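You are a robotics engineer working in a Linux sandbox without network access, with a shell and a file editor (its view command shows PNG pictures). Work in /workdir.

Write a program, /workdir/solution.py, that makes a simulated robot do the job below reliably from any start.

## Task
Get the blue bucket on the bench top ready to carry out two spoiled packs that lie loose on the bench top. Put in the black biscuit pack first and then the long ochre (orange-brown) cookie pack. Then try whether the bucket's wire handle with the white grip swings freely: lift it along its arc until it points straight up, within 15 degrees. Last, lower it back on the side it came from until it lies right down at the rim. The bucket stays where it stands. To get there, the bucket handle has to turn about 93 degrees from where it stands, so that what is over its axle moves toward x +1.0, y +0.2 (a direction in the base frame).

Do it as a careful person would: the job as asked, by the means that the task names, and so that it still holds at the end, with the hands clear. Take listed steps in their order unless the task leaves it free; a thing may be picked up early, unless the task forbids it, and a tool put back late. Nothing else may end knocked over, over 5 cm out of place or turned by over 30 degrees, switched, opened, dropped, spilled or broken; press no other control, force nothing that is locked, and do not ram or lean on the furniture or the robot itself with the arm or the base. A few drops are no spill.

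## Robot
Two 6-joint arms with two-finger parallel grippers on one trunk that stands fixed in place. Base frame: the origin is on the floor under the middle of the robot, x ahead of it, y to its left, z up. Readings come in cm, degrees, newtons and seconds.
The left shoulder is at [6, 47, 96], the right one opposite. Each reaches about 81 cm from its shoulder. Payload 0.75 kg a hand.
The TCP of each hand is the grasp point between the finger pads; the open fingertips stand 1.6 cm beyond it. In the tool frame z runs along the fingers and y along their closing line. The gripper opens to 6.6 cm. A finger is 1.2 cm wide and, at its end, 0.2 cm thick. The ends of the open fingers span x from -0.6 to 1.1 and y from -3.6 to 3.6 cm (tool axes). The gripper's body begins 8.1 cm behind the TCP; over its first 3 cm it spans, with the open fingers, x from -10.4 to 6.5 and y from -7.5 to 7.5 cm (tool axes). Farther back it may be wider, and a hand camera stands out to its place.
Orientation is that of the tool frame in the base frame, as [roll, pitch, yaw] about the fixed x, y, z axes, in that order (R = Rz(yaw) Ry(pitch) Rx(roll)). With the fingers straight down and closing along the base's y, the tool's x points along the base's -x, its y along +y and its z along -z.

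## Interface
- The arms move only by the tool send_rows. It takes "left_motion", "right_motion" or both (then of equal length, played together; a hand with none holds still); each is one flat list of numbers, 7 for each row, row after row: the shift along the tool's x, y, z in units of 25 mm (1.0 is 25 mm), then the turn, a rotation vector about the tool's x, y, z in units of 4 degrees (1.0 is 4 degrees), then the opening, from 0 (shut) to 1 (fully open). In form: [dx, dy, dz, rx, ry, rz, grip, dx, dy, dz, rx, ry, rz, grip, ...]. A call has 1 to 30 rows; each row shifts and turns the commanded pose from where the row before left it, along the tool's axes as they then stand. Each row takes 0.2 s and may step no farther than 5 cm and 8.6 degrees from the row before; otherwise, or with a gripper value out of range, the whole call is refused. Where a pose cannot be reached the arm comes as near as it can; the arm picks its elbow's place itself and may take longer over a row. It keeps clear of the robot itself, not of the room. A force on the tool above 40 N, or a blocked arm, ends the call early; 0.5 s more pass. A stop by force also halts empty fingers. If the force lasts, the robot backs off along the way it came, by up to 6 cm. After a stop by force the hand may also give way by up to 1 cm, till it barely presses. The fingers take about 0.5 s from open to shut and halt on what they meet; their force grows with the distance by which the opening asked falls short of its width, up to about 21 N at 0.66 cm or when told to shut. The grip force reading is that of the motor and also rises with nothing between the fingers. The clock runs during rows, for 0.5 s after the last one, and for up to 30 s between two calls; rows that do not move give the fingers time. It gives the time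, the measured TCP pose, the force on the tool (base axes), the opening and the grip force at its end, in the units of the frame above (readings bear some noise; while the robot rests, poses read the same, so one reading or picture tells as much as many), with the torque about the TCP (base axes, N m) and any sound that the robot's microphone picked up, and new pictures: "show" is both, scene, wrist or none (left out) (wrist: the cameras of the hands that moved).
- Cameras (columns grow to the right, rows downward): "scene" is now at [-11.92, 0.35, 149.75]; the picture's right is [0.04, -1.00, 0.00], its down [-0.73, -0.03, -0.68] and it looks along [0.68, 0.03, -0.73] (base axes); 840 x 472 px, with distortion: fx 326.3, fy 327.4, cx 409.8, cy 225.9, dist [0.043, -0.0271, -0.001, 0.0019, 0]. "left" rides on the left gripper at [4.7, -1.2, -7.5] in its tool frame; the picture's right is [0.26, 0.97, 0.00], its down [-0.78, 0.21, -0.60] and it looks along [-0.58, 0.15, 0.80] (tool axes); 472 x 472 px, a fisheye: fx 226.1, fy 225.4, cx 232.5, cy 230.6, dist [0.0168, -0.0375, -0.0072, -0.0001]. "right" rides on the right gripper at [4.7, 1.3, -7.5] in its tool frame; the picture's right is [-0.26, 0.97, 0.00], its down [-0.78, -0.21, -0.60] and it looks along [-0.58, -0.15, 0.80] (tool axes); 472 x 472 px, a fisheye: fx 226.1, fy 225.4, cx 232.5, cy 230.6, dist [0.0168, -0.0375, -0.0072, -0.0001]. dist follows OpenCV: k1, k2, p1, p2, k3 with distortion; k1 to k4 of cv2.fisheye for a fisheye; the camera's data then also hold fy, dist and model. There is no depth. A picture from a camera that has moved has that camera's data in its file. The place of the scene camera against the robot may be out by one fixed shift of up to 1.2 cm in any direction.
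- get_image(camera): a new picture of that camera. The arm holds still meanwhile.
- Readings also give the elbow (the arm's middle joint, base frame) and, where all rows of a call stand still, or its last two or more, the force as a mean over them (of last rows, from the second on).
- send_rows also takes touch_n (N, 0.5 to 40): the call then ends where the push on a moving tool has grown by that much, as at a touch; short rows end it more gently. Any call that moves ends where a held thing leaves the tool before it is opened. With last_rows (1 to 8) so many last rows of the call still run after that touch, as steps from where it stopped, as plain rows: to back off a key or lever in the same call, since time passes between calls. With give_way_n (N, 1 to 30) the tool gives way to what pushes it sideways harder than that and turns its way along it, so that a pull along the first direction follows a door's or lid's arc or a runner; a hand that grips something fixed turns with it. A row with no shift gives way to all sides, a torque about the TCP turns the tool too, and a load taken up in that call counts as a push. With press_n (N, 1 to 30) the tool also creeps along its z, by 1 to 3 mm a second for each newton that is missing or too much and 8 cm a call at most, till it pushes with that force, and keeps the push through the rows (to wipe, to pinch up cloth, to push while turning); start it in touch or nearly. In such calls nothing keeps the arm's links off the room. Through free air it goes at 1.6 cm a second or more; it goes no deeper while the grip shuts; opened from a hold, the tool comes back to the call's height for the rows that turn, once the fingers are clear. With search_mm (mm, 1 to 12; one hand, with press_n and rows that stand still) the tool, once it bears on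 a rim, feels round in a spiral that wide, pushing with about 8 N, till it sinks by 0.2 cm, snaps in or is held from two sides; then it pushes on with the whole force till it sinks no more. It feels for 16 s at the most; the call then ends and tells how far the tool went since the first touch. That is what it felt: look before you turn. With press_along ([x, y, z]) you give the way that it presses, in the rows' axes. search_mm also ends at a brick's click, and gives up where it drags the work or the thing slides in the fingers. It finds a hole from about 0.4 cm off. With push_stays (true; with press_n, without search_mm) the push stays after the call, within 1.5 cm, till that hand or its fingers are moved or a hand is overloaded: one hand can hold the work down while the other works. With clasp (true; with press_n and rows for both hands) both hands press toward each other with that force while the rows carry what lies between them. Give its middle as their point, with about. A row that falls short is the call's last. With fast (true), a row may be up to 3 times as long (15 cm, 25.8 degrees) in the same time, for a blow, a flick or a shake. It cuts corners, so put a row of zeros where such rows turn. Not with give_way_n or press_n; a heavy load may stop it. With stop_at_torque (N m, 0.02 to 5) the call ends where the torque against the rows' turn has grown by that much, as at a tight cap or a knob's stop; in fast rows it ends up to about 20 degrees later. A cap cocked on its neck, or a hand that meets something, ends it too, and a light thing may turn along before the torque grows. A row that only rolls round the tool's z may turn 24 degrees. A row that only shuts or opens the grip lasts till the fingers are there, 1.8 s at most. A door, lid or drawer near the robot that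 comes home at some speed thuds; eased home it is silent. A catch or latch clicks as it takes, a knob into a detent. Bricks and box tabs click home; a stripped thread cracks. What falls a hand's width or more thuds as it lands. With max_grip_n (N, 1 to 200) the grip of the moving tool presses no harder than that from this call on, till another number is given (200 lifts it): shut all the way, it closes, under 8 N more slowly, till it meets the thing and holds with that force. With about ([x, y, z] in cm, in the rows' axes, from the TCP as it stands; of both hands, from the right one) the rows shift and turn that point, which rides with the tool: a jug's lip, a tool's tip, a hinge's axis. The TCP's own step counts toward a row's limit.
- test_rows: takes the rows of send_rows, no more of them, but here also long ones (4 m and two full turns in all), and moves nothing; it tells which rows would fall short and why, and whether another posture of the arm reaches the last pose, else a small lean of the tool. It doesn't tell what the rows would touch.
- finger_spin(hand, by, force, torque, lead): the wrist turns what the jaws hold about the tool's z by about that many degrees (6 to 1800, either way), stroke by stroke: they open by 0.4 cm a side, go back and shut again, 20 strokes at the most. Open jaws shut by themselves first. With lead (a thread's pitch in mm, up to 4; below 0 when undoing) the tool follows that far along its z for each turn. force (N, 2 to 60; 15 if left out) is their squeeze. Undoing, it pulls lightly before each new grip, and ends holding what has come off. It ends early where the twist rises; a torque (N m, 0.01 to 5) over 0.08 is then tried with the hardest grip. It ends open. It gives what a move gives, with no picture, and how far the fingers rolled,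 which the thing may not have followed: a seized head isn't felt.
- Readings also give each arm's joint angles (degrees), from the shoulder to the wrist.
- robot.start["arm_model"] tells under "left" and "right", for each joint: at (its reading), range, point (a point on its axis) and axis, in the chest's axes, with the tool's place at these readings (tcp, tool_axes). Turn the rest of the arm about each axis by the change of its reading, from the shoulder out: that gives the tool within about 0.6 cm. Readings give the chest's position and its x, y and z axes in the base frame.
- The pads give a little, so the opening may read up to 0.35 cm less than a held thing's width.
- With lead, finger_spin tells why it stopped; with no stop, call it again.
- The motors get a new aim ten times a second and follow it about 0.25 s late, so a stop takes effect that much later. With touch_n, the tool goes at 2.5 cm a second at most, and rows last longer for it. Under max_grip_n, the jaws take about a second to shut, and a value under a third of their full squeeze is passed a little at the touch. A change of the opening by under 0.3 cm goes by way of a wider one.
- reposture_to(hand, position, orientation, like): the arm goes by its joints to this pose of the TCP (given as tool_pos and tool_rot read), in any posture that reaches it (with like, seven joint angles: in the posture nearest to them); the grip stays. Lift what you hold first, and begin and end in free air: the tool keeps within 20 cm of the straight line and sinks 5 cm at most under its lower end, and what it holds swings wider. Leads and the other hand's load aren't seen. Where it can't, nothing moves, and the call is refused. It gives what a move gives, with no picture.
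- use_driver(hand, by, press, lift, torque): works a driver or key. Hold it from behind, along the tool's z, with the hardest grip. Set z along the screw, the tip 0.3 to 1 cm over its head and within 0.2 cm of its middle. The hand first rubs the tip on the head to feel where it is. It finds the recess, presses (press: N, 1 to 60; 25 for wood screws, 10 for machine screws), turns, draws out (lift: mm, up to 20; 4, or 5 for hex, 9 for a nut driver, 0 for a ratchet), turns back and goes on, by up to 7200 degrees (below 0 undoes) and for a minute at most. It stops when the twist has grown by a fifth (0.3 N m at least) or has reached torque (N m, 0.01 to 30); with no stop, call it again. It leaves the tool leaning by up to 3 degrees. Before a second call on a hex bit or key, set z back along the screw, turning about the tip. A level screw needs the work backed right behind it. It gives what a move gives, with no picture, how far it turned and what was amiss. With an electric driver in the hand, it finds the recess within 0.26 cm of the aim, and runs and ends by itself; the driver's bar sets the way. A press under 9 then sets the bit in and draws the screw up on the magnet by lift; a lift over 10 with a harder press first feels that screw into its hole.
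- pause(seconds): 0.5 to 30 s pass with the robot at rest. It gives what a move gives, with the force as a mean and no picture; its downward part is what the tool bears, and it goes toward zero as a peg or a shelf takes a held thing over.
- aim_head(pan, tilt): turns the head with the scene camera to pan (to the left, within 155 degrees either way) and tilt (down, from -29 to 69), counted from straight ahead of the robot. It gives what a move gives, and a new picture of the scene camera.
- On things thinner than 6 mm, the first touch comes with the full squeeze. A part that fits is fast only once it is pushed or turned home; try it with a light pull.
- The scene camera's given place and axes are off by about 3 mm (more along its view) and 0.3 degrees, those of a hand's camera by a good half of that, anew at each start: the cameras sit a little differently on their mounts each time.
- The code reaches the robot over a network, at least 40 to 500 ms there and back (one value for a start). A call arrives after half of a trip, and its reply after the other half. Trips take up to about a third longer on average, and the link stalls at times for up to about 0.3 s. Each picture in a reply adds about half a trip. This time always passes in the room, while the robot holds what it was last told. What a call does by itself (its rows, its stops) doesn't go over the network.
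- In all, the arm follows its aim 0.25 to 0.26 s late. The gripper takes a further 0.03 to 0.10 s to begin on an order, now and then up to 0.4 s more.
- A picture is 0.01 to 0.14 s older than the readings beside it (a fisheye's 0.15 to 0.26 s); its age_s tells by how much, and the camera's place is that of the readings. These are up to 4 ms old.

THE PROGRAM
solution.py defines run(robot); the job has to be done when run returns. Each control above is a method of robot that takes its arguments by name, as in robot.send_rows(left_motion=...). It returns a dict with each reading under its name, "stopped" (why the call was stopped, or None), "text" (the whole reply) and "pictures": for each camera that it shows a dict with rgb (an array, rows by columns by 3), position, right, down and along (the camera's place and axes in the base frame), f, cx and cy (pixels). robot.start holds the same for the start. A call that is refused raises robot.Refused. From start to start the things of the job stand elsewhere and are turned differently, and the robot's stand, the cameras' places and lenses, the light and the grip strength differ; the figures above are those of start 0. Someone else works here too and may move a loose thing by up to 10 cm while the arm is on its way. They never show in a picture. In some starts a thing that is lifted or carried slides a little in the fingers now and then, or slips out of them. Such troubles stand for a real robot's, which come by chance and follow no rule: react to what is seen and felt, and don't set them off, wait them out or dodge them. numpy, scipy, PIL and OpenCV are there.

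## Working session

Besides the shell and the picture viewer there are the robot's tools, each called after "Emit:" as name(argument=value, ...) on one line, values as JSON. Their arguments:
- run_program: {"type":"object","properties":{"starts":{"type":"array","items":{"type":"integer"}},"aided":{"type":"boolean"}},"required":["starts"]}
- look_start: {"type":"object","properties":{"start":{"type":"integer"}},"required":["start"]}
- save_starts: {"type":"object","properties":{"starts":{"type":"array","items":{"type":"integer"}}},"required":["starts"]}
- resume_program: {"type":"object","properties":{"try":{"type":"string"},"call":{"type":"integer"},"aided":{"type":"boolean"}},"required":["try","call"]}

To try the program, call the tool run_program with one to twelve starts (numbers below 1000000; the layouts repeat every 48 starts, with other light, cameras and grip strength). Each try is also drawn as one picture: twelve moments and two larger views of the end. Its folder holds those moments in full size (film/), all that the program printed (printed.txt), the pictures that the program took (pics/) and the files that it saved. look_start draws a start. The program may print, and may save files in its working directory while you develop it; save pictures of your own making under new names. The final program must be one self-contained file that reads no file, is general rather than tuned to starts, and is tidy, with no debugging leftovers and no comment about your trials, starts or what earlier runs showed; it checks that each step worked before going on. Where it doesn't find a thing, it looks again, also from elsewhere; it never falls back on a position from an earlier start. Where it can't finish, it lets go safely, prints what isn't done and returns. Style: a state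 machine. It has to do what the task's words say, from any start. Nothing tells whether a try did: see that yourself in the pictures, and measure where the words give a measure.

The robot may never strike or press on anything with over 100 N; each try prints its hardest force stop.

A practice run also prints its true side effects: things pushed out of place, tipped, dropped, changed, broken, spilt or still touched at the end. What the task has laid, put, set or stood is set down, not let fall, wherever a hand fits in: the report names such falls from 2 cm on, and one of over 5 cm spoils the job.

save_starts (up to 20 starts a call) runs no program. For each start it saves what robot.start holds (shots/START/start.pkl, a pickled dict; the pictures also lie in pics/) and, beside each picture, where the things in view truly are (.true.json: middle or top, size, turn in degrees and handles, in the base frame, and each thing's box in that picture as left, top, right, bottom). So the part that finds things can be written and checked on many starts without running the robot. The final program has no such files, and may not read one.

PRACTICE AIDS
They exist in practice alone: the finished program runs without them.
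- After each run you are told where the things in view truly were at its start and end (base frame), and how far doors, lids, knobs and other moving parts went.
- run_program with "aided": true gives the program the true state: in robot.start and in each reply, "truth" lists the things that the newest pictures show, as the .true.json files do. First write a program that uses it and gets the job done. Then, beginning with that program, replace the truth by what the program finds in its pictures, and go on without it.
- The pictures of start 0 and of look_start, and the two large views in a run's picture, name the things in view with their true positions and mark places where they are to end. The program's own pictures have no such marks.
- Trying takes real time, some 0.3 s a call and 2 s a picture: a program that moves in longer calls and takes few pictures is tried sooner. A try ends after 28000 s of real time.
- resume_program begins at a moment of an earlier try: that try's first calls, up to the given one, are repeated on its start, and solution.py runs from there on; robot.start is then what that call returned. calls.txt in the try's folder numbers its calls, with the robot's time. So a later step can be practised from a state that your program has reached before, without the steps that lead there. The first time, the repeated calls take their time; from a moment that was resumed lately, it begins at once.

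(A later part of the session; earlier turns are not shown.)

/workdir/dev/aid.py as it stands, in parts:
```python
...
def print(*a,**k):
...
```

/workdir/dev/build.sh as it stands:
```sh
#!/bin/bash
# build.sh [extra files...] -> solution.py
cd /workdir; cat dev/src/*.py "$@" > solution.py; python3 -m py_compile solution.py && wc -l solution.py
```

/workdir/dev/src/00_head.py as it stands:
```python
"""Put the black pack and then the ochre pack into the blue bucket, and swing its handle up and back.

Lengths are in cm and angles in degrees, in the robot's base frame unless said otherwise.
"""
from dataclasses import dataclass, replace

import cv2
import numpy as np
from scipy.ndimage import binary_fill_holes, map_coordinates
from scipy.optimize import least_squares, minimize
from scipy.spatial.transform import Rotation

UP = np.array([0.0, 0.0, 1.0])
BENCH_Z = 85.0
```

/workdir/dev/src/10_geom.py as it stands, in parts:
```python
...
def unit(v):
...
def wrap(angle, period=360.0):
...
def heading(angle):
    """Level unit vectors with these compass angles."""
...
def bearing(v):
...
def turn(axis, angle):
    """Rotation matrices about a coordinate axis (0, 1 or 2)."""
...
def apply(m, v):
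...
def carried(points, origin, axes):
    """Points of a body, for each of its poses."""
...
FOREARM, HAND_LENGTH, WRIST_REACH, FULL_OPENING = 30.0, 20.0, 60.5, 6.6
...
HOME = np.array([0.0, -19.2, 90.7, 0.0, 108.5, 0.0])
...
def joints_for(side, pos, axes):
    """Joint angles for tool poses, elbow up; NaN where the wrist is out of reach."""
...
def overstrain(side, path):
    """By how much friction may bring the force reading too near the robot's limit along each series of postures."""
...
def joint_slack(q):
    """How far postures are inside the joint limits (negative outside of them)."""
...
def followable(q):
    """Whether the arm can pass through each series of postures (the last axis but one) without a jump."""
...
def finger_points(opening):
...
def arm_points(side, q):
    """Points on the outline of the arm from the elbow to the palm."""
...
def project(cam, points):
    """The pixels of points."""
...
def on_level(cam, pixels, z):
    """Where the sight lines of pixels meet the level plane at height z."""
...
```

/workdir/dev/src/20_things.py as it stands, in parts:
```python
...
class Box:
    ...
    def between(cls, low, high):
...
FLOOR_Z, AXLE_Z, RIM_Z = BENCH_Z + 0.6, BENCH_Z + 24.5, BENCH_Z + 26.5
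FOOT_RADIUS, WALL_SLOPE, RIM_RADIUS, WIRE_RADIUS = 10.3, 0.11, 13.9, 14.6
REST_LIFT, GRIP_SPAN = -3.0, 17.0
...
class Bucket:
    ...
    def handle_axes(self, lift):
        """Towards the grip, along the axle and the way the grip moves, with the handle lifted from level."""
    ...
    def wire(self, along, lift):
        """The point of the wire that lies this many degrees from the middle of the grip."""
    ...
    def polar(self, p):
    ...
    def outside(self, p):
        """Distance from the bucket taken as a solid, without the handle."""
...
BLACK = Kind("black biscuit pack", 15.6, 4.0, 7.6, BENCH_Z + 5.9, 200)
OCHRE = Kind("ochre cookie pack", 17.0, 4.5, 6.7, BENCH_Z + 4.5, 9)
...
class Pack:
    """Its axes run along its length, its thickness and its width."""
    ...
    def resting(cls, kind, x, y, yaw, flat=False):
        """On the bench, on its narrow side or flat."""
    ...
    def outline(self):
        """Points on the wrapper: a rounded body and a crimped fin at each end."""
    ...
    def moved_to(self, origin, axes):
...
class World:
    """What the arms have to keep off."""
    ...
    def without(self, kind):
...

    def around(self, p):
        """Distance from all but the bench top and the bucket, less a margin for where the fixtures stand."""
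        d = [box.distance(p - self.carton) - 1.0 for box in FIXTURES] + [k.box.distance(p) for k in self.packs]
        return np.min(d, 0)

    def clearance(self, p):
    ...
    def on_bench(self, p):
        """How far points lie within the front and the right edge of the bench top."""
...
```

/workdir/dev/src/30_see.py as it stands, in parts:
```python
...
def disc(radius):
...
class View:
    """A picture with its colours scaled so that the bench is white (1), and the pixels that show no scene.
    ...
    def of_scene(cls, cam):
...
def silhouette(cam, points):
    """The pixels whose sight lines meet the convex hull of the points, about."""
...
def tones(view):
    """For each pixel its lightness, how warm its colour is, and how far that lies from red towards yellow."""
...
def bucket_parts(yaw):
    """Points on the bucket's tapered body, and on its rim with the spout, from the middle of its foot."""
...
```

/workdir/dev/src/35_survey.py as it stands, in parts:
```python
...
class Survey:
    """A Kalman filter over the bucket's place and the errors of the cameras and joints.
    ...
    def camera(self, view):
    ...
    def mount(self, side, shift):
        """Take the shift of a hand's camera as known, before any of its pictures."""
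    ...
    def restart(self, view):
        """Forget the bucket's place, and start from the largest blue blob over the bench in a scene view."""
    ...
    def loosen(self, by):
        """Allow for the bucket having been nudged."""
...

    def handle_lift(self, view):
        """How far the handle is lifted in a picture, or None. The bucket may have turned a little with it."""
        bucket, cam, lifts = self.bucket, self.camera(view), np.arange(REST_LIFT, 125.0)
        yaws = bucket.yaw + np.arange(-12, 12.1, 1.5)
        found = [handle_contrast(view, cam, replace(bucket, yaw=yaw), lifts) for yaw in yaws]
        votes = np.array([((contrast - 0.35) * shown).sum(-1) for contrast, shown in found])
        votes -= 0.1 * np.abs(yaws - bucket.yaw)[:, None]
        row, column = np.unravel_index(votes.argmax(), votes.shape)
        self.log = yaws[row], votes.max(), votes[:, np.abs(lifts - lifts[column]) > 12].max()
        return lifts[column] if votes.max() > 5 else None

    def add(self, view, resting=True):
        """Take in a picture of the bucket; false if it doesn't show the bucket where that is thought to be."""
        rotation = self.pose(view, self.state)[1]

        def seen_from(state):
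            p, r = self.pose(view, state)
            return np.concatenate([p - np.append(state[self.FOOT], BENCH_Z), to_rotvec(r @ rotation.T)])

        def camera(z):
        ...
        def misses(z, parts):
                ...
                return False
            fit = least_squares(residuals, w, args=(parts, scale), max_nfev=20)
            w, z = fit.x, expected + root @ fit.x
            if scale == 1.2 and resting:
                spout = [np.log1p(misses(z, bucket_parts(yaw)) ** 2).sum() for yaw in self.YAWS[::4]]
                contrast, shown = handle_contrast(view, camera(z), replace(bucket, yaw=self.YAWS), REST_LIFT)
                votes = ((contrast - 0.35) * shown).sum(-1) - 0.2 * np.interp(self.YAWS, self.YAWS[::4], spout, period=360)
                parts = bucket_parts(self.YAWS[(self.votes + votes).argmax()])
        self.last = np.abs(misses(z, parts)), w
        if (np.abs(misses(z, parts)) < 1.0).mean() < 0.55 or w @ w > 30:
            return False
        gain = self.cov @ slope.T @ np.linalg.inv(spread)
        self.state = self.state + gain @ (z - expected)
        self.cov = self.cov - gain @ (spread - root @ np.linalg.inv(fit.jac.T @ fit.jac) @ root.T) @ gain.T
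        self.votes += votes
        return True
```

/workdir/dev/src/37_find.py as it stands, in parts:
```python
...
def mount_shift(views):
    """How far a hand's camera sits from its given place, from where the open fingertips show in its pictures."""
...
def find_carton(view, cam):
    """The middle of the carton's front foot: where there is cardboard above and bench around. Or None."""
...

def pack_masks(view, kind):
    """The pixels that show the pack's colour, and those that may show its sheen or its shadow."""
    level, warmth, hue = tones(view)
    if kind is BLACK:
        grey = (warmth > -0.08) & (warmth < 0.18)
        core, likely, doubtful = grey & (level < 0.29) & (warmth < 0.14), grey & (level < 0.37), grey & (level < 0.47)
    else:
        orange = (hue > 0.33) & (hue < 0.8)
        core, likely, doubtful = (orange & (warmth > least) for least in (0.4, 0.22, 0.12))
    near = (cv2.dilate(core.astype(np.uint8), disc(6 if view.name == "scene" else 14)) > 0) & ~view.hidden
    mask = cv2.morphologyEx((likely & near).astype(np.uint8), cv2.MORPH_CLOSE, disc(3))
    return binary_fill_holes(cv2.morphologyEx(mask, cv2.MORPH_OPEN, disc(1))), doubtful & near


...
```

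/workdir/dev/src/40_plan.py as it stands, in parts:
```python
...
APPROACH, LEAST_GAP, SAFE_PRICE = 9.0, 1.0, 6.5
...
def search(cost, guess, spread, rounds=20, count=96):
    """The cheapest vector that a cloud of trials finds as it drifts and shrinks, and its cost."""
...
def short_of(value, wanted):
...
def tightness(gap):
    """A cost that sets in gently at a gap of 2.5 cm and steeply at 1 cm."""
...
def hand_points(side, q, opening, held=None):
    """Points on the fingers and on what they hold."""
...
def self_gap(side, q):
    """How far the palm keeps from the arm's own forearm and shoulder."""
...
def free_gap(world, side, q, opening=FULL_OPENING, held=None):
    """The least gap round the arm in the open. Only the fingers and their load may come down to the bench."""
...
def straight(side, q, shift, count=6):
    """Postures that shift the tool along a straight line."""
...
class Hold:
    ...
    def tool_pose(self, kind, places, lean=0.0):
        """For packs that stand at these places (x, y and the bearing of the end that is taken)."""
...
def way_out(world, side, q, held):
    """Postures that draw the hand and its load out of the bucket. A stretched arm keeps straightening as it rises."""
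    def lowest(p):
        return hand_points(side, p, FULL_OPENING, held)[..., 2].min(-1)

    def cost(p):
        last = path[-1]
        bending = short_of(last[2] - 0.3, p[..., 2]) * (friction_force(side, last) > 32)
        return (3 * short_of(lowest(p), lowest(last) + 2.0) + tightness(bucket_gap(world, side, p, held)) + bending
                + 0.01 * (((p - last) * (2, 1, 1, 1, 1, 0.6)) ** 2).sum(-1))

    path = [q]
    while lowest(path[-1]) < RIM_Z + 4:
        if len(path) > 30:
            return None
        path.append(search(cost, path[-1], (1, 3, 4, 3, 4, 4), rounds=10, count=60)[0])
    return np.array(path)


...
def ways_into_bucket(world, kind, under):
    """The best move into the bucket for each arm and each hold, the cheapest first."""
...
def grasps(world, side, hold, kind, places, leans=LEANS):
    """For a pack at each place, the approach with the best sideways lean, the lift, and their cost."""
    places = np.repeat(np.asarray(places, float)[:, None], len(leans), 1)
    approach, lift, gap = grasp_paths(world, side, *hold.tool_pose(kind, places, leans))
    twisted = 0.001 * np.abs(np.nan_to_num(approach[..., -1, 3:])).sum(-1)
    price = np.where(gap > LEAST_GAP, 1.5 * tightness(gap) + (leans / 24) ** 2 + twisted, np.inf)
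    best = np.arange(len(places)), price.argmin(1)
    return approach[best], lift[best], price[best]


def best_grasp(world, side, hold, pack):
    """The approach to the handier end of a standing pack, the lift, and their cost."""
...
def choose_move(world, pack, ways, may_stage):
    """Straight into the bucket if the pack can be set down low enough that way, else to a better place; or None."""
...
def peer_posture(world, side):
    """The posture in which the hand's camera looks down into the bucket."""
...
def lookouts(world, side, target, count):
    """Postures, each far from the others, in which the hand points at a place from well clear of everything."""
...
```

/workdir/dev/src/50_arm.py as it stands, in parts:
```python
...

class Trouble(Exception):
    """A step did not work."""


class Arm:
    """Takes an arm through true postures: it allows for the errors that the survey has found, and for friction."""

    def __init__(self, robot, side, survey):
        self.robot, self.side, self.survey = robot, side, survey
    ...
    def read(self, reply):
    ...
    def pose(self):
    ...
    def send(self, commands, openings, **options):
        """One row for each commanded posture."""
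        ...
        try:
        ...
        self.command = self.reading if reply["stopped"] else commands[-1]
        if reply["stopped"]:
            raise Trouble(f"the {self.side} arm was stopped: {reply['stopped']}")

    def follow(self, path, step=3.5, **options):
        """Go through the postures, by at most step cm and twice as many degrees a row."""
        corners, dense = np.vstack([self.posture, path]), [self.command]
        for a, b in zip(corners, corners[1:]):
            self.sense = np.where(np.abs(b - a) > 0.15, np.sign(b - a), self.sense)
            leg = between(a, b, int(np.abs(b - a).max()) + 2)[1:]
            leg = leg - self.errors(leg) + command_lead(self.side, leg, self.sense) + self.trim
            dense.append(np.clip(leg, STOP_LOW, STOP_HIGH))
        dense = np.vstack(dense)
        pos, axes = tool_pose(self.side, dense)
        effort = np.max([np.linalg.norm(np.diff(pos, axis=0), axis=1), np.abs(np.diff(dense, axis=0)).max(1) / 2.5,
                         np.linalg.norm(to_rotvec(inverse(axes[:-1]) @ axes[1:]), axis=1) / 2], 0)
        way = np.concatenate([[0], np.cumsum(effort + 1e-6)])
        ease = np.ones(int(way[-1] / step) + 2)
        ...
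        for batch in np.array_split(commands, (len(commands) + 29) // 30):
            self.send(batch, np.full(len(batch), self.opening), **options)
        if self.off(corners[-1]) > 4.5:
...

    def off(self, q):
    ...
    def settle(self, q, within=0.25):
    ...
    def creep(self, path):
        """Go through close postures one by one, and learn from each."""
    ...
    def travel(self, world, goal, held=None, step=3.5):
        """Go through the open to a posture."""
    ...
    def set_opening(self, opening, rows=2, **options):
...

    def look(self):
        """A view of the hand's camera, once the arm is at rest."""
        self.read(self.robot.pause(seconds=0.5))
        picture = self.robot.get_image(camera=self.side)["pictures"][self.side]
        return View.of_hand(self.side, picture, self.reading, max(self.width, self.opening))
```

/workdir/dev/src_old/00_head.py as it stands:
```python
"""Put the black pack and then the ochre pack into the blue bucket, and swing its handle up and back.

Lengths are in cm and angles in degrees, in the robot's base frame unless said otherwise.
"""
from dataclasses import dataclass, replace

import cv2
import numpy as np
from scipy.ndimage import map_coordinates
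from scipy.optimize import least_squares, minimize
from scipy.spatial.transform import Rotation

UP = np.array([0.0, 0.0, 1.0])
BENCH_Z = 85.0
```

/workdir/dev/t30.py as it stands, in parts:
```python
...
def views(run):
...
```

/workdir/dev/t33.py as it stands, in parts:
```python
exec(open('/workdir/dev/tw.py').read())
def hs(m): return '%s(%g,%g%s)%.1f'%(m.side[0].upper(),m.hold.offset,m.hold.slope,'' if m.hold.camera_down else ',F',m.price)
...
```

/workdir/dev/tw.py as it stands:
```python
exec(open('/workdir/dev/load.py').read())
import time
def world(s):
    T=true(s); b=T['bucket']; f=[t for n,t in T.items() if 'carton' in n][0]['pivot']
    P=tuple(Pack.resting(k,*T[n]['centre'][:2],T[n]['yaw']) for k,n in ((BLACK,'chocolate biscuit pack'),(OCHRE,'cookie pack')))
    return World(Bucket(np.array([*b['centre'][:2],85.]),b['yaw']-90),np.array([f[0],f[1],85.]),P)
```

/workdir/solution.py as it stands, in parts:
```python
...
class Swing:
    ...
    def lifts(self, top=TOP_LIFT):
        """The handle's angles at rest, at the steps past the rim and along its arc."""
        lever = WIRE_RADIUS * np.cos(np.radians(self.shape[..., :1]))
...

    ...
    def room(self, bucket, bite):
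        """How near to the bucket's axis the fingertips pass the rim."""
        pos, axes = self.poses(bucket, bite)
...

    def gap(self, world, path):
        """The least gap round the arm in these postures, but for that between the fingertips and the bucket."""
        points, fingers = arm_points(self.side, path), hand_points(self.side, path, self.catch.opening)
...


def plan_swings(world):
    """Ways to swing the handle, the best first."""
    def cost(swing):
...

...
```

```bash
cd /workdir; python3 - <<'EOF'
p='dev/src/37_find.py'; s=open(p).read()
a=s.index('def pack_masks(')
s=s[:a]+'''def pack_masks(kind, view, cam, world):
    """The pixels that show the pack's colour, and those that tell nothing: sheen, shadow, and what is not bench."""
    level, warmth, hue = tones(view)
    if kind is BLACK:
        grey = (warmth > -0.08) & (warmth < 0.18)
        core, likely, doubtful = grey & (level < 0.29) & (warmth < 0.14), grey & (level < 0.37), grey & (level < 0.47)
    else:
        orange = (hue > 0.33) & (hue < 0.8)
        core, likely, doubtful = (orange & (warmth > least) for least in (0.4, 0.22, 0.12))
    rows, columns = np.indices(level.shape)
    hidden = view.hidden | (world.on_bench(on_level(cam, np.dstack([columns, rows]), BENCH_Z)) < 1) & (kind is BLACK)
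    near = (cv2.dilate((core & ~hidden).astype(np.uint8), disc(6 if view.name == "scene" else 14)) > 0) & ~hidden
    mask = cv2.morphologyEx((likely & near).astype(np.uint8), cv2.MORPH_CLOSE, disc(3))
    return binary_fill_holes(cv2.morphologyEx(mask, cv2.MORPH_OPEN, disc(1))), doubtful & near | hidden


def covered(weights, cam, points):
    """The sum of the weights within the outline of the points, and the number of pixels there."""
    corners = cv2.convexHull(project(cam, points).astype(np.float32))[:, 0]
    low = np.clip(np.floor(corners.min(0)).astype(int), 0, np.array(weights.shape[::-1]) - 1)
    high = np.maximum(corners.max(0).astype(int), low) + 2
    patch = weights[low[1]:high[1], low[0]:high[0]]
    inside = np.zeros(patch.shape, np.uint8)
    cv2.fillConvexPoly(inside, np.round(16 * (corners - low)).astype(np.int32), 1, shift=4)
    return patch[inside > 0].sum(), cv2.contourArea(corners) + 1


def find_pack(kind, view, cam, world, before=None):
    """The pack as it rests on the open bench, or None. One that was seen before is sought near there, lying alike."""
    mask, neutral = pack_masks(kind, view, cam, world)
    _, labels, stats, middles = cv2.connectedComponentsWithStats(mask.astype(np.uint8))
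    places = on_level(cam, middles, BENCH_Z + 3.5)
    ranges = np.linalg.norm(places - cam["position"], axis=1)
    areas = stats[:, cv2.CC_STAT_AREA] * (ranges / cam["f"]) ** 2
    plausible = ((world.on_bench(places) > -1) & (replace(world, packs=()).clearance(places + 2.5 * UP) > -1)
                 & (areas > 20) & (areas < 500) & (places[:, 0] < world.carton[0] + 20) & (places[:, 1] < 68))
    bucket = silhouette(cam, world.bucket.foot + np.vstack(bucket_parts(0.0))) > 0
    was_flat, best, best_fit = before is not None and before.flat, None, 0.22
    for blob in np.flatnonzero(plausible[1:]) + 1:
        behind = np.linalg.norm((places[blob] - cam["position"])[:2]) > world.bucket.polar(cam["position"])[0]
        weights = np.where(mask, 1.0, (neutral | bucket & behind) - 1.0)
        scale = (ranges[blob] / cam["f"]) ** 2 / (kind.length * kind.width)
        for flat in (False, True):
            def cost(trials):
                return [-scale * covered(weights, cam, Pack.resting(kind, *t, flat).outline())[0] for t in trials]

            starts = [(*places[blob, :2], yaw) for yaw in range(0, 180, 15)]
            found, _ = search(cost, starts[np.argmin(cost(starts))], (1.2, 1.2, 10), rounds=12, count=48)
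            pack = Pack.resting(kind, *found, flat)
            total, area = covered(weights, cam, pack.outline())
            spilt = (labels == blob).sum() - covered(labels == blob, cam, pack.outline())[0]
            fit = (total - 0.5 * min(spilt, area)) / area - 0.1 * (flat != was_flat)
            if before is not None:
                fit -= 0.04 * short_of(11, np.linalg.norm(pack.centre - before.centre))
            if fit > best_fit:
                best, best_fit = pack, fit
    return best


def pack_share(pack, view, cam, world):
    """How much of what should be the pack in a picture has its colour."""
    mask, neutral = pack_masks(pack.kind, view, cam, world)
    return covered(mask, cam, pack.outline())[0] / (covered(mask | ~neutral, cam, pack.outline())[0] + 1)


def find_in_bucket(kind, view, cam, bucket):
    """The pack as it lies in the bucket, seen from over its mouth and taken to be flat on the floor; or None."""
    red, _, blue = np.moveaxis(cv2.GaussianBlur(view.colour, (0, 0), 1.3), -1, 0)
    rows, columns = np.nonzero(((red - blue) / (red + blue + 0.025) > (-0.14 if kind is BLACK else 0.35)) & ~view.hidden)
    pixels = np.column_stack([columns, rows])
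    places, mouth = on_level(cam, pixels, FLOOR_Z + 5), on_level(cam, pixels, RIM_Z)
    places = places[(bucket.inside(places) > 0) & (bucket.inside(mouth) > 1.5)]
    if len(places) * (np.linalg.norm(cam["position"] - bucket.foot - 5 * UP) / cam["f"]) ** 2 < 15:
        return None
    middle = places.mean(0)
    pack = Pack.resting(kind, *middle[:2], bearing(np.linalg.svd(places - middle, full_matrices=False)[2][0]), flat=True)
    return replace(pack, centre=pack.centre + (FLOOR_Z - BENCH_Z) * UP)
'''
open(p,'w').write(s)

p='dev/src/35_survey.py'; s=open(p).read()
a=s.index('    def handle_lift('); b=s.index('    def add(')
s=s[:a]+s[b:]
s=s.replace("        self.last = np.abs(misses(z, parts)), w\n","")
open(p,'w').write(s)

p='dev/src/20_things.py'; s=open(p).read()
s=s.replace('''    def around(self, p):''','''    def including(self, pack):
        return replace(self, packs=self.without(pack.kind).packs + (pack,))

    def around(self, p):''')
open(p,'w').write(s)

p='dev/src/40_plan.py'; s=open(p).read()
s=s.replace('''    price = np.where(gap > LEAST_GAP, 1.5 * tightness(gap) + (leans / 24) ** 2 + twisted, np.inf)
''','''    strain = 0.3 * np.maximum(overstrain(side, approach), overstrain(side, lift))
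    price = np.where(gap > LEAST_GAP, 1.5 * tightness(gap) + (leans / 24) ** 2 + twisted + strain, np.inf)
''')
open(p,'w').write(s)
EOF
cat > dev/src/45_handle.py <<'EOF'


# ---------------------------------------------------------------- planning the handle's swing

TOP_LIFT, BITE, WIRE_OPENING = 85.0, 0.3, 1.7
# Heights of the wire over the rim at which the hand stops and corrects itself while it passes there.
RIM_STEPS = np.array([-1.6, -0.8, 0.0, 0.8, 1.6])


@dataclass(frozen=True, eq=False)
class Swing:
    """A way to pinch the wire with the very fingertips, which have to pass the rim, and to turn with it.

    Its shape: the place along the wire, the hand's slant to the wire, and its tilt at the rim and at the top.
    """
    side: str
    flip: int
    shape: np.ndarray

    def lifts(self):
        """The handle's angles at rest, at the steps past the rim and along its arc."""
        lever = WIRE_RADIUS * np.cos(np.radians(self.shape[..., :1]))
        low = np.degrees(np.arcsin(np.clip((RIM_Z + RIM_STEPS - AXLE_Z) / lever, -0.9, 0.9)))
        return np.concatenate([0 * lever + REST_LIFT, low, between(low[..., -1:], 0 * lever + TOP_LIFT, 8)[..., 1:, 0]], -1)

    def poses(self, bucket, bite=BITE):
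        """The tool's poses at these lifts, with a corner of the fingertips this far past the wire's middle."""
        along, slant, first, last = np.moveaxis(self.shape[..., None, :], -1, 0)
        lift = self.lifts()
        tilt = first + (last - first) * (lift - REST_LIFT) / (TOP_LIFT - REST_LIFT)
        pads = bucket.handle_axes(lift) @ turn(2, along) @ turn(1, tilt)
        axes = pads @ turn(2, slant) @ np.array([[0, 0, -1], [-self.flip, 0, 0], [0, self.flip, 0]])
        depth = bite - 0.85 * np.abs(np.sin(np.radians(slant)))
        tip = bucket.wire(along + 0 * lift, lift) - depth[..., None] * pads[..., 0]
        return tip - apply(axes, [0.25, 0, 1.6]), axes

    def postures(self, bucket, bite=BITE):
        """Those that come in round the resting wire, and those that hold it at each of its lifts."""
        pos, axes = self.poses(bucket, bite)
        out = heading(bucket.yaw + self.shape[..., 0])
        closing, fingers = axes[..., 0, :, 1], axes[..., 0, :, 2]
        away = unit(out - closing * (out * closing).sum(-1, keepdims=True) - fingers)
        approach = between(pos[..., 0, :] + 5 * away, pos[..., 0, :], 4)
        return joints_for(self.side, approach, axes[..., :1, :, :]), joints_for(self.side, pos, axes)

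    def room(self, bucket):
        """How near to the bucket's axis the fingertips pass the rim."""
        pos, axes = self.poses(bucket)
        tips = finger_points(0.4)
        r, z = bucket.polar(carried(tips[tips[:, 2] > -1], pos[..., :6, :], axes[..., :6, :, :]))
        return (r + short_of(RIM_Z, z) + short_of(z, RIM_Z - 1.5)).min((-1, -2))

    def gap(self, world, path):
        """The least gap round the arm in these postures, but for that between the fingertips and the bucket."""
        points, fingers = arm_points(self.side, path), hand_points(self.side, path, WIRE_OPENING)
        roots = fingers[..., finger_points(0)[:, 2] < -1, :]
        gaps = (world.clearance(points).min(-1), world.around(fingers[..., ::2, :]).min(-1),
                world.bucket.outside(roots).min(-1) + 1.5,
                self_gap(self.side, path) + 2.0, points[..., 2].min(-1) - BENCH_Z, joint_slack(path) * 0.5 + 1.5)
        return np.min(gaps, 0).min(-1)


def plan_swings(world):
    """Ways to swing the handle, the best first."""
    def cost(swing):
        approach, lifting = swing.postures(world.bucket)
        path = np.concatenate([approach[:, ::3], lifting[:, 5:]], -2)
        steps = np.nan_to_num(np.abs(np.diff(path, axis=-2)), nan=0).max((-1, -2))
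        unreached, (along, slant, first, last) = np.isnan(path).any(-1).mean(-1), swing.shape.T
        awkward = (slant / 45) ** 4 + (first / 25) ** 4 + (last / 45) ** 4 + ((last - first) / 25) ** 2
        place = short_of(abs(along), 27) + short_of(30, abs(along)) ** 2 / 300 + short_of(60, abs(along))
        gap = np.full(len(path), -3.0)
        if not unreached.all():
            gap[unreached == 0] = np.maximum(swing.gap(world, path[unreached == 0][:, [0, 1, 3, 5, 7, 9]]), -3)
        return (awkward + place + 0.05 * short_of(25, steps) + 30 * unreached + 0.3 * overstrain(swing.side, lifting)
                + 15 * short_of(swing.room(world.bucket), 14.2) + 0.2 * short_of(joint_slack(path).min(-1), 0)
                + 2 * tightness(gap - 0.5))

    def refined(swing, spread, rounds):
        shape, price = search(lambda shapes: cost(replace(swing, shape=shapes)), swing.shape, spread, rounds, 48)
        return price, replace(swing, shape=shape)

    spread = np.array([10, 35, 15, 20])
    rough = [refined(Swing(side, flip, np.array([along, 0, 0, 0])), spread, 7)
             for side in SHOULDER for along in (45, -45) for flip in (1, -1)]
    fine = [refined(swing, spread / 3, 10) for _, swing in sorted(rough, key=lambda f: f[0])[:4]]
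    paths = [(swing, np.vstack(swing.postures(world.bucket))) for _, swing in sorted(fine, key=lambda f: f[0])]
    return [swing for swing, path in paths if followable(path) and swing.gap(world, path) > 0.5]
EOF
cat > dev/t18.py <<'EOF'
exec(open('/workdir/dev/tw.py').read())
for s in map(int,sys.argv[1:]):
    W=replace(world(s),packs=()); t=time.time(); S=plan_swings(W)
    if S: ap,arc=S[0].postures(W.bucket)
    print(s,wrap(W.bucket.yaw),len(S),*([S[0].side[0],S[0].flip,S[0].shape.round().astype(int),'room',S[0].room(W.bucket).round(2),'el',int(min(ap[:,2].min(),arc[:,2].min())),'os',overstrain(S[0].side,arc).round(1),'gap',S[0].gap(W,np.vstack([ap,arc])).round(1)] if S else []),flush=True)
EOF
export OMP_NUM_THREADS=1; (python3 dev/t18.py $(seq 0 17) > /tmp/a.txt &  python3 dev/t18.py $(seq 18 35) > /tmp/b.txt; wait); cat /tmp/a.txt /tmp/b.txt
```

```text
0 -171.0 4 l 1 [-28  -1   5   6] room 14.21 el 36 os 0.0 gap 3.5
1 85.0 4 l 1 [33 26  5 12] room 14.2 el 48 os 0.0 gap 4.4
2 76.0 4 l -1 [29  6  6 14] room 14.2 el 40 os 0.0 gap 4.3
3 175.0 4 r -1 [27  9  6 13] room 14.2 el 40 os 0.0 gap 4.3
4 91.0 4 l 1 [41 34  3 20] room 14.2 el 48 os 0.0 gap 4.4
5 -179.0 4 l 1 [-28   3   4   5] room 14.2 el 33 os 0.0 gap 3.0
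6 69.0 3 l -1 [30 13  6  8] room 14.2 el 42 os 0.0 gap 4.4
7 72.0 4 l -1 [34 11  6 14] room 14.2 el 43 os 0.0 gap 4.4
8 99.0 4 l 1 [33 21  7 16] room 14.19 el 44 os 0.0 gap 4.4
9 77.0 4 l 1 [36 33  5 12] room 14.2 el 57 os 0.0 gap 4.4
10 107.0 4 r -1 [34 27  0 -1] room 14.23 el 36 os 0.0 gap 3.1
11 89.0 4 l 1 [31 21  7 16] room 14.19 el 44 os 0.0 gap 4.4
12 22.0 2 l -1 [32 21 -2 -2] room 14.24 el 44 os 0.0 gap 3.4
13 -17.0 1 r 1 [-69 -65   3 -22] room 14.21 el 114 os 0.0 gap 1.4
14 -6.0 4 l -1 [42 35 -3 -4] room 14.24 el 44 os 0.0 gap 3.0
15 24.0 2 l 1 [42 36 -5 -6] room 14.22 el 71 os 0.0 gap 3.0
16 -104.0 4 l 1 [-40 -35  -4  -4] room 14.23 el 45 os 0.0 gap 4.2
17 95.0 4 l 1 [32 30  5 10] room 14.2 el 46 os 0.0 gap 4.2
18 -92.0 4 l 1 [-41 -35  -2  -4] room 14.24 el 42 os 0.0 gap 4.0
19 87.0 4 l -1 [30  3  4 21] room 14.2 el 27 os 0.0 gap 3.0
20 178.0 4 r -1 [32  3  5 19] room 14.2 el 41 os 0.0 gap 4.4
21 -27.0 0
22 111.0 4 l 1 [37 31  4 18] room 14.2 el 45 os 0.0 gap 4.4
23 -81.0 4 r -1 [-32 -23   6  15] room 14.2 el 44 os 0.0 gap 4.4
24 26.0 2 l -1 [32 23  4  4] room 14.21 el 43 os 0.0 gap 4.1
25 -180.0 4 r -1 [29  2  5 15] room 14.2 el 28 os 0.0 gap 3.5
26 -76.0 4 r 1 [-37  -5   6  17] room 14.2 el 27 os 0.7 gap 3.2
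27 -88.0 4 r -1 [-33 -30   5  10] room 14.2 el 55 os 0.0 gap 4.3
28 80.0 4 l -1 [27 -7  4  7] room 14.2 el 46 os 0.0 gap 3.1
29 22.0 2 l 1 [39 35 -5 -6] room 14.23 el 70 os 0.0 gap 3.0
30 6.0 2 l 1 [ 45  40 -11 -11] room 14.2 el 71 os 0.0 gap 3.1
31 10.0 2 l 1 [48 44 -8 -9] room 14.21 el 73 os 0.0 gap 3.0
32 25.0 3 l -1 [30 12 -3 -3] room 14.24 el 64 os 0.0 gap 3.0
33 177.0 4 r -1 [27  1  6  9] room 14.2 el 38 os 0.0 gap 3.7
34 -3.0 2 l -1 [60 51  5  4] room 14.2 el 54 os 0.0 gap 3.0
35 78.0 4 l 1 [35 32  5 11] room 14.2 el 58 os 0.0 gap 4.4
```

```bash
cd /workdir; python3 - <<'EOF'
p='dev/src/50_arm.py'; s=open(p).read()
s=s.replace('''    """A step did not work."""

''','''    """A step did not work."""


class ForceStop(Trouble):
    """The robot ended a motion because of the force that it read."""

''',1)
s=s.replace('''        if reply["stopped"]:
            raise Trouble(f"the {self.side} arm was stopped: {reply['stopped']}")

    def follow(self, path, step=3.5, **options):
        """Go through the postures, by at most step cm and twice as many degrees a row."""
        corners, dense = np.vstack([self.posture, path]), [self.command]
''','''        if reply["stopped"]:
            raise (ForceStop if "force" in reply["stopped"] else Trouble)(f"the {self.side} arm was {reply['stopped']}")

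    def follow(self, path, step=3.5):
        """Go through the postures. As the joints' friction alone can set off a stop, try once more, gently."""
        path = np.vstack([self.posture, path])
        try:
            self.drive(path[1:], step)
        except ForceStop:
            legs = np.linalg.norm(between(path[:-1], path[1:], 30) - self.posture, axis=-1).min(-1)
            self.drive(path[legs.argmin() + 1:], min(step, 1.0))

    def drive(self, path, step):
        """Send the rows that lead through the postures, by at most step cm and twice as many degrees a row."""
        corners, dense = np.vstack([self.posture, path]), [self.command]
''')
s=s.replace("self.send(batch, np.full(len(batch), self.opening), **options)","self.send(batch, np.full(len(batch), self.opening))")
s=s.replace('''    def look(self):
        """A view of the hand's camera, once the arm is at rest."""
        self.read(self.robot.pause(seconds=0.5))
''','''    def shut(self, force):
        """Close the fingers, and tell the width of what they hold. A soft thing may pass for lost while it yields."""
        try:
            self.set_opening(0.0, max_grip_n=force)
        except Trouble:
            self.set_opening(0.0, max_grip_n=force)
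        self.rest()
        return self.width

    def ease_open(self, opening):
        """Open so slowly that what is held slides down between the fingers."""
        self.opening = max(self.opening, self.width - 0.3)
        if opening > self.opening:
            self.set_opening(opening, rows=22)

    def rest(self):
        self.read(self.robot.pause(seconds=0.5))

    def look(self):
        """A view of the hand's camera, once the arm is at rest."""
        self.rest()
''')
open(p,'w').write(s)
EOF
cat > dev/src/60_job.py <<'EOF'


# ---------------------------------------------------------------- the job as a state machine

HEAD_AIMS = ((0, 44), (-20, 50), (20, 50), (0, 62))
MOST_TROUBLES = 12


class Job:
    """Each state is a method that does one step, checks it and returns the next state. Trouble leads to recover."""

    def __init__(self, robot):
        self.robot, self.survey = robot, Survey()
        self.arms = {side: Arm(robot, side, self.survey) for side in SHOULDER}
        self.arm = self.arms["right"]
        self.world = None
        self.uncalibrated = list(SHOULDER)
        self.packs_left = [BLACK, OCHRE]
        self.pack = self.under = self.ways = self.move = self.pickup = None
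        self.stagings = self.failed_carries = 0
        self.swing, self.bite, self.stage, self.failed_swings = None, BITE, None, 0
        self.raised = self.done = False
        self.troubles = 0

    def run(self):
        state = self.survey_bench
        while state is not None:
            try:
                state = state()
            except Trouble as trouble:
                print(f"Trouble in {state.__name__}: {trouble}")
                self.troubles += 1
                state = self.recover if self.troubles < MOST_TROUBLES else self.give_up

    def next_task(self):
        if self.world is None:
            return self.survey_bench
        if self.uncalibrated:
            return self.calibrate
        return self.locate if self.packs_left else self.plan_swing

    # ---- looking round

    def scene(self, aim=HEAD_AIMS[0]):
        return View.of_scene(self.robot.aim_head(pan=aim[0], tilt=aim[1])["pictures"]["scene"])

    def park(self):
        for arm in self.arms.values():
            if arm.off(HOME) > 5:
                arm.travel(self.world, HOME)

    def refresh(self):
        """See with the arms out of the way where the bucket stands now, and where the loose packs are."""
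        self.park()
        view, before = self.scene(), self.survey.bucket
        self.survey.loosen(0.1)
        if not self.survey.add(view) and not self.survey.restart(view):
            raise Trouble("the bucket is not in sight")
        if np.linalg.norm(self.survey.bucket.foot - before.foot) > 0.7:
            self.ways = None
        self.world = self.with_packs(replace(self.world, bucket=self.survey.bucket), view)

    def with_packs(self, world, view):
        found = (find_pack(kind, view, self.survey.camera(view), world) for kind in self.packs_left)
        return replace(world, packs=tuple(pack for pack in found if pack is not None))

    def peer(self, kind):
        """The pack as the nearer hand sees it in the bucket, or None."""
        nearer = min(SHOULDER, key=lambda side: self.world.bucket.polar(SHOULDER[side])[0])
        if self.arm.side != nearer and self.world.bucket.polar(SHOULDER[self.arm.side])[0] > 67:
            self.park()
            self.arm = self.arms[nearer]
        self.arm.travel(self.world, peer_posture(self.world, self.arm.side))
        view = self.arm.look()
        return find_in_bucket(kind, view, self.survey.camera(view), self.world.bucket)

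    def other_views(self):
        """Views of the bench with the head turned, and then from the hands."""
        for aim in HEAD_AIMS[1:]:
            yield self.scene(aim)
        for side, across in (("right", -18), ("left", 18)):
            self.park()
            self.arm = self.arms[side]
            for q in lookouts(self.world, side, self.world.bucket.foot + [0, across, 0], 3):
                self.arm.travel(self.world, q)
                yield self.arm.look()

    def survey_bench(self):
        for aim in HEAD_AIMS:
            view = self.scene(aim)
            carton = find_carton(view, self.survey.camera(view)) if self.survey.restart(view) else None
            if carton is not None:
                self.world = self.with_packs(World(self.survey.bucket, carton), view)
                return self.calibrate
        raise Trouble("the bucket and the carton are not both in sight")

    def calibrate(self):
        """Learn how an arm's joints misread, from how the bucket looks from several of its postures."""
        self.arm, views = self.arms[self.uncalibrated[0]], []
        for q in lookouts(self.world, self.arm.side, self.world.bucket.foot + 16 * UP, 4 + min(self.troubles, 3)):
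            self.arm.travel(self.world, q)
            views.append(self.arm.look())
        self.park()
        self.survey.mount(self.arm.side, mount_shift(views))
        if sum(self.survey.add(view) for view in views) < 3:
            raise Trouble(f"the {self.arm.side} hand saw too little of the bucket")
        self.world = replace(self.world, bucket=self.survey.bucket)
        self.uncalibrated.pop(0)
        return self.next_task()

    # ---- the packs

    @property
    def kind(self):
        return self.packs_left[0]

    @property
    def held(self):
        return self.move.hold.held(self.kind)

    def holds_pack(self):
        return bool(self.packs_left) and self.arm.opening == 0 and self.arm.width > 1.2

    def note_pack(self, pack):
        self.pack, self.world = pack, self.world.including(pack)

    def locate(self):
        self.refresh()
        self.pack = next((pack for pack in self.world.packs if pack.kind is self.kind), None)
        return self.seek if self.pack is None else self.choose

    def seek(self):
        """Look for a pack that the head doesn't see: in the bucket, and all over the bench."""
        if self.peer(self.kind) is not None:
            return self.check_bucket
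        self.park()
        for view in self.other_views():
            pack = find_pack(self.kind, view, self.survey.camera(view), self.world)
            if pack is not None:
                self.note_pack(pack)
                return self.choose
        raise Trouble(f"the {self.kind.name} is nowhere to be seen")

    def choose(self):
        world = self.world.without(self.kind)
        if self.pack.flat:
            raise Trouble("flat")
        if self.ways is None:
            self.ways = ways_into_bucket(world, self.kind, self.under)
        self.move = choose_move(world, self.pack, self.ways, may_stage=self.stagings < 3)
        if self.move is None:
            raise Trouble(f"no arm can get at the {self.kind.name}")
        if self.move.side != self.arm.side:
            self.park()
        self.arm = self.arms[self.move.side]
        return self.reach

    def reach(self):
        """Bring the hand before the pack, and see from there where the pack truly stands."""
        self.arm.set_opening(FULL_OPENING)
        for _ in range(4):
            approach, _, price = best_grasp(self.world.without(self.kind), self.arm.side, self.move.hold, self.pack)
            if price == np.inf:
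                return self.choose
            self.arm.travel(self.world, approach[0])
            view, before = self.arm.look(), self.pack
            seen = find_pack(self.kind, view, self.survey.camera(view), self.world, before)
            if seen is None:
                raise Trouble(f"the {self.kind.name} is no longer there")
            self.note_pack(seen)
            moved = np.linalg.norm(seen.centre - before.centre) + abs(wrap(seen.yaw - before.yaw, 180)) / 10
            if seen.flat or moved > 5:
                return self.choose
            if moved < 2:
                return self.grasp
        raise Trouble(f"the {self.kind.name} doesn't seem to stand still")

    def grasp(self):
        """Go in round the pack while it stays where it was seen, close on it and lift it."""
        approach, lift, price = best_grasp(self.world.without(self.kind), self.arm.side, self.move.hold, self.pack)
        if price == np.inf:
            return self.choose
        self.arm.travel(self.world, approach[0])
        self.arm.settle(approach[0])
        for part in (approach[1:3], approach[3:]):
            self.arm.creep(part)
            self.arm.settle(part[-1])
            view = self.arm.look()
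            if pack_share(self.pack, view, self.survey.camera(view), self.world) < 0.6:
                raise Trouble(f"the {self.kind.name} is not between the fingers")
        self.pickup = replace(self.move, goal=approach[-1], into_bucket=False)
        if self.arm.shut(self.kind.grip) < 1.4:
            raise Trouble(f"the fingers missed the {self.kind.name}")
        self.world, self.failed_carries = self.world.without(self.kind), 0
        self.arm.follow(lift[1:], 1.0)
        if not self.holds_pack():
            raise Trouble(f"the {self.kind.name} slipped out")
        return self.carry()

    def carry(self):
        return self.put_in if self.move.into_bucket else self.set_down

    def lower_and_release(self, way_in):
        self.arm.travel(self.world, way_in[0], self.held, 2.5)
        self.arm.follow(way_in[:-2], 1.5)
        self.arm.follow(way_in[-2:], 0.7)
        if not self.holds_pack():
            raise Trouble(f"the {self.kind.name} slipped out")
        self.arm.ease_open(self.kind.thickness + 0.6)
        self.arm.set_opening(FULL_OPENING, rows=4)

    def put_in(self):
        way = way_out(self.world, self.arm.side, self.move.goal, self.held)
        self.lower_and_release(way[::-1])
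        self.arm.follow(way, 2.0)
        return self.check_bucket

    def set_down(self):
        """Stand the pack on the bench, where it can be taken in a better way."""
        side, goal = self.arm.side, self.move.goal
        self.stagings += 1
        self.lower_and_release(straight(side, goal, 5 * UP)[::-1])
        pack = self.held.moved_to(*tool_pose(side, goal))
        self.note_pack(Pack.resting(self.kind, *pack.centre[:2], pack.yaw))
        self.arm.follow(straight(side, goal, -APPROACH * tool_pose(side, goal)[1][:, 2]), 1.5)
        return self.choose

    def check_bucket(self):
        self.under = self.peer(self.kind) or self.under
        if self.under is None or self.under.kind is not self.kind:
            raise Trouble(f"the {self.kind.name} is not in the bucket")
        print(f"The {self.kind.name} is in the bucket.")
        self.world = self.world.without(self.packs_left.pop(0))
        self.ways, self.stagings = None, 0
        return self.next_task()

    # ---- the handle

    def holds_wire(self):
        return self.stage is not None and self.arm.width > 0.2

    def wire_postures(self):
        return self.swing.postures(self.world.bucket, self.bite)

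    def plan_swing(self):
        self.refresh()
        swings = plan_swings(self.world)
        if not swings:
            raise Trouble("no arm can take the handle through its swing")
        self.swing, self.bite = swings[self.failed_swings // 2 % len(swings)], BITE
        self.arm = self.arms[self.swing.side]
        self.failed_swings += 1
        return self.pinch

    def pinch(self):
        """Feel for the wire, a little deeper each time, till the fingertips hold it."""
        self.arm.travel(self.world, self.wire_postures()[0][0])
        self.survey.add(self.arm.look())
        self.world = replace(self.world, bucket=self.survey.bucket)
        approach = self.wire_postures()[0]
        if not followable(approach):
            raise Trouble("the wire is out of reach")
        self.arm.set_opening(WIRE_OPENING, max_grip_n=200)
        self.arm.creep(approach[:-1])
        for _ in range(5):
            goal = self.wire_postures()[0][-1]
            self.arm.creep([goal])
            self.arm.settle(goal, 0.12)
            if self.arm.shut(200) > 0.2:
                self.stage = 0
                return self.raise_handle
            self.arm.set_opening(WIRE_OPENING)
            inward = -0.2 * heading(self.world.bucket.yaw + self.swing.shape[0])
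            self.world = replace(self.world, bucket=replace(self.world.bucket, foot=self.world.bucket.foot + inward))
        raise Trouble("the fingertips did not find the wire")

    def swing_to(self, stage):
        """Take the wire to one of the swing's lifts; false if the hand is held back."""
        goal = self.wire_postures()[1][stage]
        self.arm.creep([goal])
        if self.arm.off(goal) > 0.6:
            self.arm.creep([goal])
        if not self.holds_wire():
            raise Trouble("the wire slipped out")
        if self.arm.off(goal) < 0.6:
            self.stage = stage
        return self.stage == stage

    def take_shallower(self):
        """Let the wire lie on the lower finger and draw back, so that the fingertips get past the rim."""
        self.arm.trim = np.zeros(6)
        self.arm.creep(self.wire_postures()[1][self.stage][None])
        self.arm.set_opening(1.0)
        self.bite -= 0.25
        self.arm.creep(self.wire_postures()[1][self.stage][None])
        self.arm.shut(200)

    def swing_through(self, stages):
        self.arm.trim = np.zeros(6)
        for stage in stages:
            while not self.swing_to(stage):
                if self.bite < BITE - 0.9:
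                    raise Trouble("the handle doesn't go on")
                self.take_shallower()

    def raise_handle(self):
        self.swing_through(range(self.stage + 1, len(self.swing.lifts())))
        self.arm.rest()
        self.raised = True
        print("The handle swings up freely.")
        return self.lower_handle

    def lower_handle(self):
        self.swing_through(range(self.stage - 1, -1, -1))
        self.stage = None
        self.arm.set_opening(WIRE_OPENING, rows=4)
        self.arm.follow(self.wire_postures()[0][::-1], 1.5)
        return self.check_handle

    def check_handle(self):
        """The handle has to be seen at rest on the side that it came from."""
        self.park()
        self.done = True
        print("The handle lies at the rim again. All is done.")

    # ---- when something goes wrong

    def withdraw(self, held=None):
        """Get the hand out of the bucket, or back from whatever it is close to."""
        side, q, bucket = self.arm.side, self.arm.posture, self.world.bucket
        pos, axes = self.arm.pose
        self.arm.trim = np.zeros(6)
        if bucket.polar(pos)[0] < RIM_RADIUS - 2 and pos[2] < RIM_Z + 12:
            self.arm.follow(way_out(self.world, side, q, held), 2.0)
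        elif pos[2] < BENCH_Z + 11 or free_gap(self.world, side, q) < 2:
            paths = (straight(side, q, shift) for shift in (-7 * axes[:, 2], 7 * UP, -3 * axes[:, 2]))
            self.arm.follow(next((path for path in paths if np.isfinite(path).all()), [q]), 1.5)

    def recover(self):
        """Go on with what is still in the hand; else open it, get clear and take the task up anew."""
        self.arm.rest()
        if self.world is None:
            return self.survey_bench
        if self.holds_pack():
            self.failed_carries += 1
            self.withdraw(self.held)
            if self.failed_carries > 2:
                self.move = self.pickup
            return self.carry()
        if self.holds_wire() and self.bite >= BITE - 0.9:
            return self.lower_handle if self.raised else self.raise_handle
        self.stage, self.raised = None, False
        self.arm.set_opening(FULL_OPENING if self.packs_left else WIRE_OPENING, rows=6)
        self.withdraw()
        return self.next_task()

    def give_up(self):
        left = [f"the {kind.name} is not in the bucket" for kind in self.packs_left]
        print("Not done:", "; ".join(left + ["the handle has not been swung up and back"]))


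def run(robot):
    Job(robot).run()
EOF
python3 - <<'EOF'
p='/workdir/dev/src/40_plan.py'; s=open(p).read()
s=s.replace('''        if len(path) > 30:
            return None
''','''        if len(path) > 30:
            raise Trouble("there is no way between the bucket's floor and its mouth")
''')
open(p,'w').write(s)
p='/workdir/dev/src/50_arm.py'; s=open(p).read()
t='''class Trouble(Exception):
    """A step did not work."""


'''
s=s.replace(t,''); open(p,'w').write(s)
p='/workdir/dev/src/00_head.py'; s=open(p).read()
s+='\n\n'+t.rstrip()+'\n'; open(p,'w').write(s)
EOF
cat > dev/dbg.py <<'EOF'


# ---- dev only: log states, readings and views
import builtins, pickle, time
np.set_printoptions(precision=2, suppress=True, linewidth=190)
_LOG = dict(views=[], reads=[])
def log(*a):
    with open('log.txt', 'a') as f: builtins.print(*a, file=f)
def print(*a):
    builtins.print(*[str(x)[:110] for x in a]); log('>>', *a)
def _truth(J, tag):
    if 'truth' not in J.robot.start: return
    for cam in ('scene', J.arm.side):
        T = J.robot.get_image(camera=cam).get('truth', [])
        o = [(t['name'][:6], t.get('now') if 'handle' in t['name'] else (t.get('centre'), t.get('top_z'), t.get('yaw'))) for t in T if any(k in t['name'] for k in ('bucket', 'biscuit pack', 'cookie pack')) and t.get('centre', [0, 0, 0])[1] > -60]
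        log('      TRUE', tag, cam, *o)
def _wrap_state(name):
    old = getattr(Job, name)
    def f(self):
        t0 = time.process_time(); global _J; _J = self
        try: return old(self)
        finally:
            A = self.arm; x = ''
            if name in ('locate', 'reach', 'seek') and self.pack is not None: x = (self.pack.centre[:2], int(self.pack.yaw), self.pack.flat)
            if name == 'choose' and self.move: x = (self.move.side, self.move.hold, round(float(self.move.price), 1), self.move.into_bucket)
            if name == 'check_bucket' and self.under: x = (self.under.centre[:2], int(self.under.yaw))
            if name == 'plan_swing' and self.swing: x = (self.swing.side, self.swing.flip, self.swing.shape.round(), self.world.bucket)
            if name == 'calibrate': x = (self.survey.state[Survey.JOINTS[A.side]].round(1), self.survey.bucket)
            log(name, 't%.0f' % A.reply['t'], 'cpu%.0f' % (time.process_time() - t0), A.side[0], A.pose[0].round(1), 'w', A.width, x)
            pickle.dump(_LOG, open('dbg.pkl', 'wb'))
    f.__name__ = name; setattr(Job, name, f)
for _n in 'survey_bench calibrate locate seek choose reach grasp put_in set_down check_bucket plan_swing pinch raise_handle lower_handle check_handle recover give_up stand_up'.split():
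    if hasattr(Job, _n): _wrap_state(_n)
def _hook(owner, name, after):
    old = owner[name] if isinstance(owner, dict) else getattr(owner, name)
    def f(*a, **k):
        r = old(*a, **k); after(r, *a, **k); return r
    owner.__setitem__(name, f) if isinstance(owner, dict) else setattr(owner, name, f)
def _keep(tag, view, cam, **k):
    _LOG['views'].append(dict(tag=tag, name=view.name, cam=cam, opening=max(_J.arm.width, _J.arm.opening), raw=view.cam, posture=view.posture, bucket=(_J.survey.bucket.foot, _J.survey.bucket.yaw), carton=_J.world.carton if _J.world else None, **k))
def _p(p): return p and (p.kind.name[0], p.centre, p.axes)
_hook(globals(), 'pack_share', lambda r, p, v, c, w: (log('   share %.2f' % r), _keep('share', v, c, pack=_p(p), r=r)))
_hook(globals(), 'find_pack', lambda r, k, v, c, w, b=None: (_keep('find', v, c, kind=k.name[0], pack=_p(r), before=_p(b)), v.name != 'scene' and log('   seen', r and (r.centre[:2], int(r.yaw), r.flat))))
_hook(globals(), 'find_in_bucket', lambda r, k, v, c, b: _keep('peer', v, c, pack=_p(r)))
_hook(Arm, 'shut', lambda r, A, f: log('   shut', r, A.squeeze, A.pose[0]))
_hook(Survey, 'add', lambda r, S, v, **k: r or log('   view rejected', v.name))
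_hook(Arm, 'read', lambda r, A, d: (_LOG['reads'].append((A.side, d['t'], A.reading, getattr(A, 'command', None), d[A.side + '_wrist_force'], d.get('stopped'), A.width)), d.get('stopped') and log('   STOP', A.reading.round(), d['stopped'][:90]), d.get('sound') and log('   sound', d['t'], d['sound'])))
_hook(Job, 'swing_to', lambda r, J, s: log('   stage', s, 'lift %.0f' % J.swing.lifts()[s], r, 'err', J.arm.pose[0] - tool_pose(J.arm.side, J.wire_postures()[1][s])[0], 'w', J.arm.width, 'bite', J.bite, J.arm.reply[J.arm.side + '_wrist_force']))
_ease = Arm.ease_open
def _ease_open(A, o):
    log('   release at', A.pose[0], 'err', A.pose[0] - tool_pose(A.side, _J.move.goal)[0], 'w', A.width, 'planned COM', _J.held.moved_to(*A.pose).centre); _truth(_J, 'held'); _ease(A, o)
Arm.ease_open = _ease_open
_hook(Job, 'raise_handle', lambda r, J: _truth(J, 'top'))
EOF
dev/build.sh dev/dbg.py
```

```text
1730 solution.py
```

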